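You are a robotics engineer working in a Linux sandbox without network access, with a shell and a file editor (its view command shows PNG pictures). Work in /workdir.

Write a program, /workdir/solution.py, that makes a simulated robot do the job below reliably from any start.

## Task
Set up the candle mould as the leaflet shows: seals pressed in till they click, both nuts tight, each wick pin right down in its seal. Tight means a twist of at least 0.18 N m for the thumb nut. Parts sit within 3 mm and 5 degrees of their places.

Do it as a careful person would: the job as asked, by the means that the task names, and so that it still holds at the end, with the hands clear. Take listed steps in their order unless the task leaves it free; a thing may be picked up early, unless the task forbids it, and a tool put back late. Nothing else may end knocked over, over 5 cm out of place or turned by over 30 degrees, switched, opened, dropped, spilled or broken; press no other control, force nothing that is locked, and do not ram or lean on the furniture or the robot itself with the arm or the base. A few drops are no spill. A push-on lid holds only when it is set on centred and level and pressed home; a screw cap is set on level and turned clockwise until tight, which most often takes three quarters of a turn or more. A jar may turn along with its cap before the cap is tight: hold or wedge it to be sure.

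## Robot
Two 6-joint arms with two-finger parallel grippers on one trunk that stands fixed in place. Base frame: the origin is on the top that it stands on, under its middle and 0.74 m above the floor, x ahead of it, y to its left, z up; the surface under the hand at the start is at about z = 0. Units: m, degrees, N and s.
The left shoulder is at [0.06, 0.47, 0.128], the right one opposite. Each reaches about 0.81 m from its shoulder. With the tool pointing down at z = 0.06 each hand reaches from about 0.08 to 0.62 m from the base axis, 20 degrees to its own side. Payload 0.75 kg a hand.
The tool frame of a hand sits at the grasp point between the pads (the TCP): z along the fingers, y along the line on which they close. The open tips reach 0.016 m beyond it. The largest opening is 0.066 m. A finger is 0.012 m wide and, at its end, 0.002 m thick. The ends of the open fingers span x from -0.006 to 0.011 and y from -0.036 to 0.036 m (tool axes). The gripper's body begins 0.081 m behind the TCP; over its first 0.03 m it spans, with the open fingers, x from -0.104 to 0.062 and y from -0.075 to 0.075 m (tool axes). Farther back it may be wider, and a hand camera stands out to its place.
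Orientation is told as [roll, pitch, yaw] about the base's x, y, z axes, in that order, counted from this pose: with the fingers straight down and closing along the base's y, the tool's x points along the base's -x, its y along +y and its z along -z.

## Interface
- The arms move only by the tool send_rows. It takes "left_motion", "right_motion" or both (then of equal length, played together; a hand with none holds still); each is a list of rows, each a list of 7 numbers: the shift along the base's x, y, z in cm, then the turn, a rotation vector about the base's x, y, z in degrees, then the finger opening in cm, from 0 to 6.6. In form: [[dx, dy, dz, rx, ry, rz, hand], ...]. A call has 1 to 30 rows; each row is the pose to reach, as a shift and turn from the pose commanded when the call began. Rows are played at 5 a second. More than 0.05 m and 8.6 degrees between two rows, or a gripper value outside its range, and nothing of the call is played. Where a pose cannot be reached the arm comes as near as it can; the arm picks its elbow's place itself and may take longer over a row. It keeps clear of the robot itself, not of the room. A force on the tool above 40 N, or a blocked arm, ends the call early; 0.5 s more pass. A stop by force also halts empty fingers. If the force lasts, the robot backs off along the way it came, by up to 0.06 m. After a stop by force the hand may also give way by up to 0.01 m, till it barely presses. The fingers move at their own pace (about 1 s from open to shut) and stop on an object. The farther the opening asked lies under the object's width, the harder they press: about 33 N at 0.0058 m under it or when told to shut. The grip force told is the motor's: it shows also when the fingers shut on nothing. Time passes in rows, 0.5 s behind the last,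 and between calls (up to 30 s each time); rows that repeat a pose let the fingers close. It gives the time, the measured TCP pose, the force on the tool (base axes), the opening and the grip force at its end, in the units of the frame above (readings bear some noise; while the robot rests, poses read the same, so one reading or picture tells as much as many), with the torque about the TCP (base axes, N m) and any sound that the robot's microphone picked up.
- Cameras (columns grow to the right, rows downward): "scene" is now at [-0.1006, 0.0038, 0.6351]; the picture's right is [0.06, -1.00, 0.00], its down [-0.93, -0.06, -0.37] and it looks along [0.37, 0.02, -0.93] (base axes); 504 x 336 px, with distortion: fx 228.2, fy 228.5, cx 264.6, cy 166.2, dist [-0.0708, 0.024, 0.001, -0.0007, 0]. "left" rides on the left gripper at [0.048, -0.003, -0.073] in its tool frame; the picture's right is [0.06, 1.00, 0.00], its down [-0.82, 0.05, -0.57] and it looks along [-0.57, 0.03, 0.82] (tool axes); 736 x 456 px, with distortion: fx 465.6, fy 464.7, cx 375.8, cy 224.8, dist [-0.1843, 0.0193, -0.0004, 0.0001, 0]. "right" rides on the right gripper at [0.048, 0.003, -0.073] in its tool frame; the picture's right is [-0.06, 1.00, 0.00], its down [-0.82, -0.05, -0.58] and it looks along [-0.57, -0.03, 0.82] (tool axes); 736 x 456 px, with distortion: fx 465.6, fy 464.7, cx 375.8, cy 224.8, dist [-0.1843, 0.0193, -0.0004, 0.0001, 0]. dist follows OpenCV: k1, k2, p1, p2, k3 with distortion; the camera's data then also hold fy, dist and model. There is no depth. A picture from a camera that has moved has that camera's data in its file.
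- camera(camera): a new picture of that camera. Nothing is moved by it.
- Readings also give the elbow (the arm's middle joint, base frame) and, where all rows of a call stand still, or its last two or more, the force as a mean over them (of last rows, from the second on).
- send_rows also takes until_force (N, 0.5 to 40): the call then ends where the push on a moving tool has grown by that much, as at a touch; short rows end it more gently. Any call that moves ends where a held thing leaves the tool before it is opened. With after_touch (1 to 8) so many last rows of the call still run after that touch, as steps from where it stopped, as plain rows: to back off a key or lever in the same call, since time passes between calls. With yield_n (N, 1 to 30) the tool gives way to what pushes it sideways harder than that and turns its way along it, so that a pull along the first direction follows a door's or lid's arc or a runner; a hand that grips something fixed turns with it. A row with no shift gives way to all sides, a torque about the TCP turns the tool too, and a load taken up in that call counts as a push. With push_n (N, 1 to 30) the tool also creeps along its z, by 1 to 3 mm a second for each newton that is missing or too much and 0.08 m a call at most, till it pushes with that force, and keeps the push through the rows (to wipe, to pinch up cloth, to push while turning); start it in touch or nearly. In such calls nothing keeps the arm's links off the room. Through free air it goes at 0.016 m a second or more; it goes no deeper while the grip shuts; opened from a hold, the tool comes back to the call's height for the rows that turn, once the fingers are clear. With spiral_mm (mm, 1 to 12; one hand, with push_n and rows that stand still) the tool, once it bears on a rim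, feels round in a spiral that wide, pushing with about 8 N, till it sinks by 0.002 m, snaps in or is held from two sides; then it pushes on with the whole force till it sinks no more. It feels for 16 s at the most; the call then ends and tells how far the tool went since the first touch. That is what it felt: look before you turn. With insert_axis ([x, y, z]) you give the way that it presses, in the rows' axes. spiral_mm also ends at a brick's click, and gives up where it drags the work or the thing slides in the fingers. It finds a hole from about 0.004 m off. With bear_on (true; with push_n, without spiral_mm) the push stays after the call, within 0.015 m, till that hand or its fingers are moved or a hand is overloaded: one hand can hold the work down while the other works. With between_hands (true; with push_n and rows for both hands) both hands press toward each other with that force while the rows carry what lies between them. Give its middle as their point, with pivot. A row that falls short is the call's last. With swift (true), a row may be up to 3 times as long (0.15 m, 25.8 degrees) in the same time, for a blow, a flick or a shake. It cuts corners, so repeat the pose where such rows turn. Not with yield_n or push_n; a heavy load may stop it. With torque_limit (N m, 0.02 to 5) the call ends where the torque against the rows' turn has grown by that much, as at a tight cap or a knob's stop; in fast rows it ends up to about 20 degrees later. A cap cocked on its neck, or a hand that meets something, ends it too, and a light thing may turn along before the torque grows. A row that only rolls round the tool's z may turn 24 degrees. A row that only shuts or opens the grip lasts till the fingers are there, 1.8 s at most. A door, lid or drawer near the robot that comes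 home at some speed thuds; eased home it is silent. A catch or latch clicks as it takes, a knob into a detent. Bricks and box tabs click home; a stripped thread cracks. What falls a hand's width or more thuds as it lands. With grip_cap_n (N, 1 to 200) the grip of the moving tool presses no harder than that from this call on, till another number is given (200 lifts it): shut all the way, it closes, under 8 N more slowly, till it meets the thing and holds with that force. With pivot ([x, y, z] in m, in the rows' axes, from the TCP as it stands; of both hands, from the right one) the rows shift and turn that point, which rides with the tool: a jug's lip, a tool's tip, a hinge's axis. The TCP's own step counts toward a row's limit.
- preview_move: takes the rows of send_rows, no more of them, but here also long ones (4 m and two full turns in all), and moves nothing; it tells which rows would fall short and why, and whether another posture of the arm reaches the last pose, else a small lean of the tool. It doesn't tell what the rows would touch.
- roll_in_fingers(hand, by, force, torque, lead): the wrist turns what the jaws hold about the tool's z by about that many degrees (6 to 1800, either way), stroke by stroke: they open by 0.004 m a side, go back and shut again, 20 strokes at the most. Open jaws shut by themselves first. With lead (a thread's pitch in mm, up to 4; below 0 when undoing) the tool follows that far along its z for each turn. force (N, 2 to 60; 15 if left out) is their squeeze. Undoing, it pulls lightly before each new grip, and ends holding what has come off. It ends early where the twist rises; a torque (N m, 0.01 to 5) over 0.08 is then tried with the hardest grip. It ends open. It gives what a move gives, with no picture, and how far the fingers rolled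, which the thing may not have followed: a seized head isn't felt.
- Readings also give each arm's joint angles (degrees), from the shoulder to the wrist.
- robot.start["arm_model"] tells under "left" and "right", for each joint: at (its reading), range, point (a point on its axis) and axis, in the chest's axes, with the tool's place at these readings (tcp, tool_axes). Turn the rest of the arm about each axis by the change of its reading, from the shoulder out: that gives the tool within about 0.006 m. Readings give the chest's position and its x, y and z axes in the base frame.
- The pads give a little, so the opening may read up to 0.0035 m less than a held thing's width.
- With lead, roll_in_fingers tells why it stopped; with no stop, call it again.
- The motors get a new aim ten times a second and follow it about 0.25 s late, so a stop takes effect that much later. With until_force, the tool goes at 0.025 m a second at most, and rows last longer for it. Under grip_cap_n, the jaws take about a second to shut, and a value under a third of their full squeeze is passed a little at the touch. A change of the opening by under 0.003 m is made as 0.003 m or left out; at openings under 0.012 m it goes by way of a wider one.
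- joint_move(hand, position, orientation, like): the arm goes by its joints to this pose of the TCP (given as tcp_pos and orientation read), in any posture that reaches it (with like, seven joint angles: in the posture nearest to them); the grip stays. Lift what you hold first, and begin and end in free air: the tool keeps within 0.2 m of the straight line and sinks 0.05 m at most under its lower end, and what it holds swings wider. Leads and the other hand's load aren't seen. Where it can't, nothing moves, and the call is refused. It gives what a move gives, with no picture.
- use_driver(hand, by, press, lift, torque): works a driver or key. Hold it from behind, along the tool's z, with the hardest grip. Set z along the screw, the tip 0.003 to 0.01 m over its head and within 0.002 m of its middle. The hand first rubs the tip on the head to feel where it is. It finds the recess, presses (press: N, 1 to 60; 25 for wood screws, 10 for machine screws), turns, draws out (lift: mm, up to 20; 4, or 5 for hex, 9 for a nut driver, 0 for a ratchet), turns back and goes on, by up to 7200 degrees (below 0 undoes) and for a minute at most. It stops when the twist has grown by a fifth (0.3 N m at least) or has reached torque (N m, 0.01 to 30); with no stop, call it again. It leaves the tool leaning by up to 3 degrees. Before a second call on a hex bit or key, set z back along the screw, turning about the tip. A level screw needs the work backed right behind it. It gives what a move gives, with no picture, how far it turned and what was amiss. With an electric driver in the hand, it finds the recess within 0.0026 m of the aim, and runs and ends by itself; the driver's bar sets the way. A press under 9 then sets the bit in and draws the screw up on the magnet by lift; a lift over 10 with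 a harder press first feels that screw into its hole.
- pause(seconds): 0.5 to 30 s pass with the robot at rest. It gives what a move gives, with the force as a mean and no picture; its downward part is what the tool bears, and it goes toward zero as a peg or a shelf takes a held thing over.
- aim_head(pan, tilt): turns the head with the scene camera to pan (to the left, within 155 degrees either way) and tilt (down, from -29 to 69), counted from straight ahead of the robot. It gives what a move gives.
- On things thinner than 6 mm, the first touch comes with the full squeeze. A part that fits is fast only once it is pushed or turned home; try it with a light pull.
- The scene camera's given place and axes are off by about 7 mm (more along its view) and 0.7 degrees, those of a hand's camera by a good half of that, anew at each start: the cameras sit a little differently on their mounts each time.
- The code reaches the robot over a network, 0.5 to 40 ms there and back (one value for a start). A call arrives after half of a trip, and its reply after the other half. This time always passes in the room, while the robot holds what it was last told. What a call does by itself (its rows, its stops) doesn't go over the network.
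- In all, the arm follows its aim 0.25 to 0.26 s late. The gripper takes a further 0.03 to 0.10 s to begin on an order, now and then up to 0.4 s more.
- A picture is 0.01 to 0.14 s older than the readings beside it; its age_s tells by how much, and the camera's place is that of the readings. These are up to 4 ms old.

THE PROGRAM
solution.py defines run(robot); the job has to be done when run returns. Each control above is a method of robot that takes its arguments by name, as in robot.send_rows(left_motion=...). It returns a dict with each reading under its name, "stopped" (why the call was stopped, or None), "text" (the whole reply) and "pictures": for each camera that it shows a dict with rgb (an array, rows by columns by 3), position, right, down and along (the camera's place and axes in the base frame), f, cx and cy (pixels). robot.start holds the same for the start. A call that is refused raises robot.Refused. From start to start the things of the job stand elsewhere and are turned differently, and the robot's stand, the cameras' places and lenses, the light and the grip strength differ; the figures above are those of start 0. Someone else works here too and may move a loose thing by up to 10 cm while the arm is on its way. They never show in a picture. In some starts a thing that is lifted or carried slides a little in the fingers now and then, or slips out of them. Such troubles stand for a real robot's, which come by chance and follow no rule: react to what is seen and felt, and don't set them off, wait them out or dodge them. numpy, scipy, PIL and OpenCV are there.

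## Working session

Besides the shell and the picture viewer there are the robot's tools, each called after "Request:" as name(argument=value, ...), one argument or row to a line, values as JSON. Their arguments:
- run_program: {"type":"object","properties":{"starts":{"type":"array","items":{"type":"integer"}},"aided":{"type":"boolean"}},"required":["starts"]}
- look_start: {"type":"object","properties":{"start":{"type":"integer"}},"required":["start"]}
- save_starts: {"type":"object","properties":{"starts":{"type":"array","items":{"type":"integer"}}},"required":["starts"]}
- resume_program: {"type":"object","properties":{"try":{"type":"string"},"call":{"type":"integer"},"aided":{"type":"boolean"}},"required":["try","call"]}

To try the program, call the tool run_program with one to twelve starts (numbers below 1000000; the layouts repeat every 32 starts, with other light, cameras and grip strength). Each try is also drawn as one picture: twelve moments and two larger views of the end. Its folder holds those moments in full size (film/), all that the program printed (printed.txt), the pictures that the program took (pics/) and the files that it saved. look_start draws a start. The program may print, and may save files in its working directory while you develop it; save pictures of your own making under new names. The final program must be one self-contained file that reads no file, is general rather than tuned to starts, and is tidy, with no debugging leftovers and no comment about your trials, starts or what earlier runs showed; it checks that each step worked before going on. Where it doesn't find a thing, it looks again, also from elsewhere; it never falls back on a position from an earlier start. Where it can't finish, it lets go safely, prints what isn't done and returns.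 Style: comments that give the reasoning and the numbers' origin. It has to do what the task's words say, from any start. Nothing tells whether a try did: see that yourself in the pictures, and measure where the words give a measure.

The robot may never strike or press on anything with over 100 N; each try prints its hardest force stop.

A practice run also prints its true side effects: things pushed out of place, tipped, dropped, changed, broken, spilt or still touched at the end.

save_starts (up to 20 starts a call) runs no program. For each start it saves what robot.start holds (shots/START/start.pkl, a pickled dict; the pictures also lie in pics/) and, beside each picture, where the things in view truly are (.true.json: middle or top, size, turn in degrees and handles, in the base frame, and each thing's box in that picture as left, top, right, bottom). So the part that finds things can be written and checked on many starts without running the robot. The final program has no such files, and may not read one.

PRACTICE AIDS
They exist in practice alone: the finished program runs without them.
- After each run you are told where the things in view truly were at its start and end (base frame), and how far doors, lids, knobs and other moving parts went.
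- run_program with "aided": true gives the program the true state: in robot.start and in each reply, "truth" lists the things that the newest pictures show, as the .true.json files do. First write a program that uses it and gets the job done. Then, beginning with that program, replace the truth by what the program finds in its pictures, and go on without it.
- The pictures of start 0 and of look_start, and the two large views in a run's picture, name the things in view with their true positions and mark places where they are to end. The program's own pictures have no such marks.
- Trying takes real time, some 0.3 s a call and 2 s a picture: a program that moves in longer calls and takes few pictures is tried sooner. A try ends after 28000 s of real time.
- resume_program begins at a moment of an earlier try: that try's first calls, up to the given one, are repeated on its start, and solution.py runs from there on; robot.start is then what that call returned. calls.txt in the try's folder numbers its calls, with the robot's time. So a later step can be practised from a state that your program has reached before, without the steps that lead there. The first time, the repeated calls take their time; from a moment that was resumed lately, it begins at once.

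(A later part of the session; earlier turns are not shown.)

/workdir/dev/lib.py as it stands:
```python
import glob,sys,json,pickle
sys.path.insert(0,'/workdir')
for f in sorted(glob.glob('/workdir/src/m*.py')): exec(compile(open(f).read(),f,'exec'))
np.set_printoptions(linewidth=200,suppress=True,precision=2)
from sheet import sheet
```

```bash
cd /workdir/dev; python3 an.py 040_start123 300 900 settle,stage | cut -c1-160 | awk '{printf "%s\n",$0}' | head -330
```

```text
301 613s stroke right z 142.76 turn 1077 T0.05 o26.8
312 632s stroke right z 141.65 turn 1396 T0.07 o26.2
323 652s stroke right z 140.55 turn 1715 T0.03 o26.4
336 675s stroke right z 139.80 turn 1929 T0.07 o26.2
== 340 679s plan nut cost 8.0 False right 0 [0.2  0.01 0.  ]
342 689s measure nut flip 0 sup 0.87 n 74 moved (0.5 -0.8 -0.5|-0.0 -0.0 0.0) no truth
348 699s grip nut short 1.2 F 33
350 704s trouble the right arm was stopped
356 713s find missing [] hints []
358 719s way up [(np.float64(0.8561223071613467), np.float64(0.9999999999733333)), (np.float64(0.4322554249426507), np.float64(0.9999999999714284))]
== 362 719s plan nut cost 9.2 False right 10 [ 0.2  -0.03  0.  ]
364 726s measure nut flip 0 sup 0.04 n 74 moved (4.7 8.7 1.8|0.0 0.0 -0.0) no truth
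368 732s find missing [] hints []
370 739s way up [(np.float64(0.8348399685126446), np.float64(0.9999999999733333)), (np.float64(0.4743781971550355), np.float64(0.9999999999710143))]
370 739s trouble the nut was not where it had been seen
== 371 739s plan nut cost 9.2 False right 10 [ 0.2  -0.03  0.  ]
373 746s measure nut flip 0 sup 0.82 n 74 moved (-0.2 -0.7 -0.1|0.0 -0.0 0.0) no truth
377 753s grip nut short 1.2 F 33
380 759s grasp sup 0.89 n 55 (-0.3 0.5 -0.3|0.2 0.2 -0.0) no truth
380 759s grasp sup 0.89 n 53 (-0.3 0.5 -0.3|0.3 0.2 -0.0) no truth
== 391 778s plan nut cost 2.7 True left 0 [0.31 0.17 0.15]
394 784s measure nut flip 0 sup 0.81 n 74 moved (1.8 -1.2 -1.1|0.0 0.0 0.0) no truth
400 794s grip nut short 1.2 F 33
403 802s grasp sup 0.77 n 52 (0.9 -0.3 -0.3|-0.1 0.6 0.0) no truth
403 802s grasp sup 0.77 n 53 (0.9 -0.3 -0.3|-0.1 0.6 0.0) no truth
403 802s local sup 0.68 n 120 (0.3 -2.7 0.1|-0.0 -0.0 1.2)
410 815s pull [-0.2  0.   0.1] [1.3, -1.7, -11.5]
418 830s stroke left z 144.97 turn 440 T0.06 o26.4
425 842s stroke left z 143.86 turn 759 T0.05 o26.4
435 860s stroke left z 142.75 turn 1079 T0.04 o26.8
445 878s stroke left z 141.65 turn 1398 T0.05 o26.2
455 895s stroke left z 140.53 turn 1719 T0.04 o26.8
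464 911s stroke left z 139.80 turn 1929 T0.06 o26.8
470 923s measure nut flip 0 sup 0.75 n 75 moved (0.4 -2.8 0.9|-0.0 0.0 -0.0) no truth
473 929s measure nut flip 0 sup 0.75 n 74 moved (4.0 -1.5 1.7|-0.0 0.0 0.0) no truth
477 936s stroke left z 139.39 turn 2047 T-0.02 o26.8
486 951s stroke right z 139.43 turn 2037 T0.05 o26.2
492 960s stroke left z 139.30 turn 2073 T0.04 o26.8
500 972s stroke right z 139.30 turn 2073 T-0.01 o26.8
501 973s stroke left z 139.28 turn 2079 T0.03 o26.8
502 974s stroke right z 139.28 turn 2079 T0.04 o26.8
503 975s stroke left z 139.26 turn 2085 T0.08 o26.8
504 976s stroke right z 139.26 turn 2085 T0.03 o26.8
505 977s stroke left z 139.24 turn 2091 T0.04 o26.8
506 978s stroke right z 139.24 turn 2091 T0.07 o26.8
507 979s stroke left z 139.22 turn 2097 T0.04 o26.8
508 980s stroke right z 139.22 turn 2097 T0.03 o26.8
509 981s stroke left z 139.20 turn 2103 T0.07 o26.8
510 982s stroke right z 139.20 turn 2103 T0.05 o26.8
511 982s stroke left z 139.18 turn 2109 T0.07 o26.8
512 983s stroke right z 139.18 turn 2109 T0.01 o26.8
513 984s stroke left z 139.16 turn 2115 T0.10 o26.8
514 985s stroke right z 139.16 turn 2115 T0.05 o26.8
515 986s stroke left z 139.14 turn 2121 T0.08 o26.8
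516 987s stroke right z 139.14 turn 2121 T0.04 o26.8
517 988s stroke left z 139.12 turn 2126 T0.07 o26.8
518 989s stroke right z 139.12 turn 2127 T0.05 o26.8
519 990s stroke left z 139.10 turn 2132 T0.03 o26.8
520 991s stroke right z 139.10 turn 2133 T0.05 o26.8
521 992s stroke left z 139.07 turn 2139 T0.07 o26.8
522 993s stroke right z 139.07 turn 2139 T0.04 o26.8
523 994s stroke left z 139.05 turn 2144 T0.09 o26.4
528 1001s stroke right z 139.05 turn 2144 T0.03 o26.2
529 1002s stroke left z 139.04 turn 2150 T0.08 o26.4
530 1003s stroke right z 139.03 turn 2150 T0.06 o26.2
531 1004s stroke left z 139.01 turn 2156 T0.09 o26.4
532 1004s stroke right z 139.01 turn 2156 T0.04 o26.2
542 1020s stroke left z 138.99 turn 2162 T0.01 o26.4
543 1021s stroke right z 138.99 turn 2162 T0.06 o26.2
544 1022s stroke left z 138.97 turn 2168 T0.07 o26.4
545 1023s stroke right z 138.97 turn 2168 T0.07 o26.2
546 1024s stroke left z 138.95 turn 2174 T0.02 o26.4
547 1025s stroke right z 138.95 turn 2174 T0.01 o26.2
548 1026s stroke left z 138.93 turn 2180 T0.03 o26.4
549 1027s stroke right z 138.93 turn 2180 T0.05 o26.2
550 1028s stroke left z 138.91 turn 2186 T0.07 o26.4
551 1029s stroke right z 138.91 turn 2186 T0.06 o26.2
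552 1030s stroke left z 138.89 turn 2192 T0.06 o26.4
553 1031s stroke right z 138.89 turn 2192 T0.03 o26.2
554 1032s stroke left z 138.87 turn 2198 T0.07 o26.4
555 1033s stroke right z 138.87 turn 2198 T0.04 o26.2
556 1034s stroke left z 138.85 turn 2204 T0.11 o26.4
557 1034s stroke right z 138.85 turn 2204 T0.07 o26.2
558 1035s stroke left z 138.83 turn 2210 T0.07 o26.4
559 1036s stroke right z 138.83 turn 2210 T0.04 o26.2
560 1037s stroke left z 138.81 turn 2216 T0.07 o26.4
561 1038s stroke right z 138.81 turn 2216 T0.08 o26.2
562 1039s stroke left z 138.79 turn 2222 T0.05 o26.4
563 1040s stroke right z 138.78 turn 2222 T0.08 o26.2
564 1041s stroke left z 138.77 turn 2227 T0.04 o26.4
565 1042s stroke right z 138.76 turn 2228 T0.05 o26.2
566 1043s stroke left z 138.75 turn 2233 T0.09 o26.4
567 1044s stroke right z 138.74 turn 2234 T0.08 o26.2
568 1045s stroke left z 138.73 turn 2239 T0.08 o26.4
569 1046s stroke right z 138.72 turn 2240 T0.05 o26.2
570 1047s stroke left z 138.70 turn 2245 T0.06 o26.4
577 1057s stroke right z 138.70 turn 2245 T0.09 o26.8
578 1058s stroke left z 138.68 turn 2251 T-0.01 o26.4
579 1059s stroke right z 138.68 turn 2252 T0.07 o26.8
580 1060s stroke left z 138.66 turn 2257 T0.09 o26.4
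581 1061s stroke right z 138.66 turn 2258 T0.03 o26.8
582 1062s stroke left z 138.64 turn 2263 T0.05 o26.4
583 1063s stroke right z 138.64 turn 2263 T0.06 o26.8
591 1074s stroke left z 138.62 turn 2269 T0.05 o26.8
592 1076s stroke right z 138.62 turn 2269 T0.06 o26.8
593 1076s stroke left z 138.60 turn 2274 T0.07 o26.8
594 1077s stroke right z 138.60 turn 2275 T0.08 o26.8
595 1078s stroke left z 138.58 turn 2280 T0.08 o26.8
596 1079s stroke right z 138.58 turn 2281 T0.08 o26.8
597 1080s stroke left z 138.56 turn 2286 T0.07 o26.8
598 1081s stroke right z 138.56 turn 2287 T0.05 o26.8
599 1082s stroke left z 138.54 turn 2292 T0.09 o26.8
600 1083s stroke right z 138.54 turn 2293 T0.07 o26.8
601 1084s stroke left z 138.52 turn 2298 T0.13 o26.8
602 1085s stroke right z 138.52 turn 2299 T0.08 o26.8
603 1086s stroke left z 138.50 turn 2304 T0.09 o26.8
604 1087s stroke right z 138.50 turn 2305 T0.05 o26.8
605 1088s stroke left z 138.48 turn 2310 T0.09 o26.8
606 1089s stroke right z 138.48 turn 2311 T0.08 o26.8
607 1090s stroke left z 138.46 turn 2315 T0.09 o26.8
608 1091s stroke right z 138.46 turn 2316 T0.08 o26.8
609 1092s stroke left z 138.44 turn 2321 T0.12 o26.8
610 1093s stroke right z 138.44 turn 2322 T0.08 o26.8
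611 1094s stroke left z 138.42 turn 2327 T0.08 o26.8
612 1094s stroke right z 138.42 turn 2328 T0.06 o26.8
613 1095s stroke left z 138.40 turn 2333 T0.11 o26.8
614 1096s stroke right z 138.40 turn 2334 T0.07 o26.8
615 1097s stroke left z 138.38 turn 2339 T0.19 o27.0
616 1098s stroke right z 138.37 turn 2340 T0.05 o26.8
627 1116s stroke right z 138.35 turn 2346 T0.08 o26.8
628 1117s stroke right z 138.34 turn 2351 T0.07 o26.8
629 1118s stroke right z 138.31 turn 2358 T0.10 o26.8
630 1119s stroke right z 138.29 turn 2363 T0.02 o26.8
631 1120s stroke right z 138.27 turn 2369 T0.06 o26.8
632 1121s stroke right z 138.25 turn 2376 T0.06 o26.8
633 1122s stroke right z 138.23 turn 2381 T0.10 o26.8
634 1123s stroke right z 138.21 turn 2387 T0.06 o26.8
635 1124s stroke right z 138.19 turn 2393 T0.08 o26.8
636 1124s stroke right z 138.17 turn 2400 T0.05 o26.8
637 1126s stroke right z 138.15 turn 2405 T0.11 o26.8
638 1126s stroke right z 138.13 turn 2411 T0.04 o27.0
639 1127s stroke right z 138.11 turn 2417 T0.10 o27.0
640 1128s stroke right z 138.09 turn 2423 T0.14 o27.2
641 1129s stroke right z 138.07 turn 2429 T0.13 o27.2
642 1130s stroke right z 138.05 turn 2435 T0.11 o27.2
643 1131s stroke right z 138.03 turn 2441 T0.12 o27.2
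654 1149s stroke right z 138.01 turn 2446 T0.09 o26.4
655 1150s stroke right z 137.99 turn 2452 T0.08 o26.4
656 1151s stroke right z 137.96 turn 2458 T0.10 o26.4
657 1152s stroke right z 137.94 turn 2464 T0.13 o26.4
658 1153s stroke right z 137.92 turn 2470 T0.10 o26.4
659 1154s stroke right z 137.90 turn 2476 T0.12 o26.4
660 1155s stroke right z 137.88 turn 2482 T0.05 o26.4
661 1156s stroke right z 137.86 turn 2488 T0.12 o26.4
662 1156s stroke right z 137.84 turn 2494 T0.10 o26.4
663 1158s stroke right z 137.82 turn 2500 T0.14 o26.4
663 1158s level 0.12 [np.float64(0.14640018839273858), np.float64(0.12375973621513044)]
664 1158s stroke left z 138.38 turn 2340 T0.15 o26.8
665 1159s stroke right z 137.81 turn 2501 T0.14 o26.4
666 1160s stroke left z 138.37 turn 2341 T0.16 o26.8
667 1161s stroke right z 137.81 turn 2503 T0.16 o26.4
668 1162s stroke left z 138.36 turn 2344 T0.02 o26.4
669 1163s stroke right z 137.80 turn 2505 T0.18 o26.2
670 1164s stroke left z 138.36 turn 2344 T0.17 o26.4
671 1165s stroke right z 137.80 turn 2507 T0.16 o26.2
672 1166s stroke left z 138.35 turn 2346 T0.19 o26.4
673 1167s stroke right z 137.79 turn 2508 T0.17 o26.2
674 1168s stroke left z 138.35 turn 2347 T0.25 o26.2
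675 1169s stroke right z 137.78 turn 2510 T0.16 o26.2
676 1170s stroke right z 137.78 turn 2512 T0.19 o26.2
676 1170s level 0.18 [np.float64(0.20675730583327218), np.float64(0.18787989539218097)]
677 1171s stroke left z 138.35 turn 2348 T0.23 o26.2
678 1172s stroke right z 137.77 turn 2514 T0.16 o26.2
679 1173s stroke left z 138.34 turn 2350 T0.21 o26.2
680 1174s stroke right z 137.77 turn 2515 T0.21 o26.2
681 1175s stroke left z 138.33 turn 2352 T0.28 o26.2
682 1176s stroke right z 137.76 turn 2516 T0.24 o26.2
683 1176s stroke right z 137.75 turn 2519 T0.17 o26.2
684 1177s stroke right z 137.75 turn 2521 T0.24 o26.2
685 1178s stroke right z 137.74 turn 2522 T0.25 o26.2
685 1178s level 0.24 [np.float64(0.2516476229678492), np.float64(0.24609422969418054)]
686 1179s stroke left z 138.33 turn 2353 T0.28 o26.2
687 1180s stroke right z 137.74 turn 2524 T0.23 o26.2
688 1181s stroke left z 138.32 turn 2355 T0.29 o26.2
689 1182s stroke right z 137.73 turn 2526 T0.25 o26.2
690 1183s stroke left z 138.32 turn 2356 T0.28 o26.2
691 1184s stroke right z 137.72 turn 2527 T0.26 o26.2
692 1185s stroke left z 138.31 turn 2358 T0.29 o26.2
693 1186s stroke right z 137.72 turn 2529 T0.28 o26.2
694 1187s stroke left z 138.31 turn 2359 T0.32 o26.2
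695 1188s stroke right z 137.71 turn 2530 T0.27 o26.2
696 1189s stroke right z 137.71 turn 2532 T0.22 o26.2
697 1190s stroke right z 137.70 turn 2534 T0.30 o26.2
704 1200s stroke right z 137.70 turn 2535 T0.07 o26.4
705 1201s stroke right z 137.69 turn 2537 T0.07 o26.4
706 1202s stroke right z 137.68 turn 2540 T0.08 o26.4
707 1203s stroke right z 137.68 turn 2541 T0.10 o26.4
708 1204s stroke right z 137.67 turn 2543 T0.07 o26.4
708 1204s level 0.3 [np.float64(0.306380871690742), np.float64(0.08275045854816895)]
717 1218s mould (1.1 1.5 -0.6|0.1 0.1 1.3) sup 0.65 n 371
720 1224s measure nut flip 0 sup 0.68 n 74 moved (0.9 -1.3 -0.6|-0.0 -0.0 -0.0) no truth
723 1230s measure nut flip 0 sup 0.79 n 74 moved (0.4 0.4 -0.0|0.0 -0.0 0.0) no truth
731 1242s stroke left z 138.29 turn 2364 T0.06 o26.8
740 1257s stroke right z 137.65 turn 2548 T0.11 o26.8
741 1258s stroke left z 138.27 turn 2369 T0.16 o26.8
742 1259s stroke right z 137.63 turn 2554 T0.15 o26.8
743 1260s stroke left z 138.25 turn 2375 T0.15 o26.4
744 1261s stroke right z 137.61 turn 2560 T0.16 o26.8
744 1261s level 0.12 [np.float64(0.12345451949305822), np.float64(0.12623660758692135)]
745 1262s stroke left z 138.25 turn 2377 T0.11 o26.4
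746 1263s stroke right z 137.61 turn 2561 T0.16 o26.8
747 1264s stroke left z 138.24 turn 2378 T0.20 o26.4
748 1265s stroke right z 137.60 turn 2563 T0.17 o26.8
749 1266s stroke left z 138.24 turn 2379 T0.16 o26.2
750 1267s stroke right z 137.59 turn 2565 T0.13 o26.8
751 1268s stroke left z 138.23 turn 2381 T0.17 o26.2
752 1269s stroke right z 137.59 turn 2566 T0.13 o26.8
753 1270s stroke left z 138.23 turn 2382 T0.22 o26.2
754 1271s stroke right z 137.58 turn 2568 T0.14 o26.8
755 1272s stroke right z 137.58 turn 2570 T0.19 o26.8
756 1273s stroke right z 137.57 turn 2572 T0.13 o26.8
757 1274s stroke right z 137.56 turn 2574 T0.14 o26.8
758 1275s stroke right z 137.55 turn 2576 T0.15 o26.6
759 1276s stroke right z 137.55 turn 2578 T0.13 o26.4
760 1276s stroke right z 137.54 turn 2580 T0.17 o26.4
761 1278s stroke right z 137.54 turn 2582 T0.26 o26.4
761 1278s level 0.18 [np.float64(0.1863496906720073), np.float64(0.2033546599197644)]
762 1279s stroke left z 138.22 turn 2384 T0.21 o26.2
763 1280s stroke right z 137.53 turn 2583 T0.36 o26.4
764 1280s stroke left z 138.22 turn 2385 T0.27 o26.2
765 1282s stroke left z 138.21 turn 2387 T0.23 o26.2
766 1282s stroke left z 138.20 turn 2389 T0.27 o26.2
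766 1282s level 0.24 [np.float64(0.25069736645890045), np.float64(0.28088234833833914)]
767 1284s stroke left z 138.20 turn 2391 T0.28 o26.2
768 1284s stroke right z 137.53 turn 2584 T0.49 o26.4
769 1285s stroke left z 138.19 turn 2393 T0.21 o26.2
770 1286s stroke left z 138.19 turn 2395 T0.28 o26.2
771 1287s stroke left z 138.18 turn 2397 T0.25 o26.2
772 1288s stroke left z 138.17 turn 2398 T0.24 o26.2
773 1289s stroke left z 138.17 turn 2400 T0.27 o26.2
774 1290s stroke left z 138.16 turn 2402 T0.30 o26.2
775 1291s stroke left z 138.15 turn 2404 T0.32 o26.2
775 1291s level 0.3 [np.float64(0.3048682803925161), np.float64(0.38238785584633184)]
== 786 1304s plan pin cost 0.4 True left -55 [0.31 0.02 0.04]
789 1311s measure pin flip 0 sup 0.82 n 33 moved (2.6 2.0 -1.3|0.0 0.0 -0.0) no truth
795 1321s grip pin short 1.6 F 33
802 1336s grasp sup 0.86 n 52 (0.6 0.7 -1.0|0.2 0.6 0.3) no truth
802 1336s grasp sup 0.85 n 51 (0.7 0.6 -1.2|0.2 0.6 0.3) no truth
802 1336s tip 0.9903426293242029 12 0.00773312295147469
802 1336s grasp sup 0.99 n 12 (0.7 0.6 -1.2|0.2 0.6 0.3) no truth
802 1336s local sup 0.76 n 75 (0.2 1.4 -0.0|0.0 -0.0 0.2)
816 1364s mould (-1.7 -0.2 -0.6|0.1 0.1 0.4) sup 0.63 n 355
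816 1364s seated pin sup 0.83 n 35 (0.1 -0.4 -0.5|0.0 -0.0 0.0)
== 818 1364s plan pin cost 0.1 True left -60 [0.31 0.08 0.04]
820 1369s measure pin flip 0 sup 0.84 n 33 moved (0.5 1.3 -0.1|-0.0 0.0 -0.0) no truth
824 1375s grip pin short 1.6 F 33
830 1386s grasp sup 0.74 n 59 (-1.4 1.3 0.6|-0.4 0.2 -0.7) no truth
830 1386s grasp sup 0.77 n 56 (-1.6 1.3 1.0|-0.4 0.1 -0.7) no truth
830 1386s tip 0.9979443360080389 15 -0.0038224952076538216
830 1386s grasp sup 1.00 n 15 (-1.5 1.3 0.8|-0.4 0.1 -0.7) no truth
830 1386s local sup 0.83 n 116 (0.4 0.1 -0.1|0.0 -0.0 0.1)
844 1413s mould (-0.2 0.1 -0.4|0.1 0.2 -0.1) sup 0.64 n 383
844 1413s seated pin sup 0.79 n 34 (0.3 0.1 -0.7|0.0 0.0 0.0)
== 846 1413s plan pin cost 0.8 True left -55 [0.31 0.13 0.04]
848 1418s measure pin flip 0 sup 0.86 n 33 moved (0.4 1.1 -0.4|-0.0 0.0 -0.0) no truth
854 1428s grip pin short 1.6 F 33
860 1438s grasp sup 0.72 n 52 (-0.6 0.7 0.5|-0.2 0.2 -0.4) no truth
860 1438s grasp sup 0.78 n 52 (-2.4 1.1 4.2|-0.2 -0.5 -0.2) no truth
860 1438s tip 0.9852676946112142 12 -0.010663705379974657
860 1438s grasp sup 0.99 n 12 (-0.5 0.8 0.1|-0.2 0.2 -0.3) no truth
860 1438s local sup 0.77 n 279 (0.1 -0.2 -0.2|0.0 0.0 0.0)
874 1468s mould (-0.1 -0.0 -0.9|0.1 0.1 -0.1) sup 0.64 n 399
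874 1468s seated pin sup 0.77 n 34 (0.2 0.4 -0.4|-0.0 0.0 -0.0)
```

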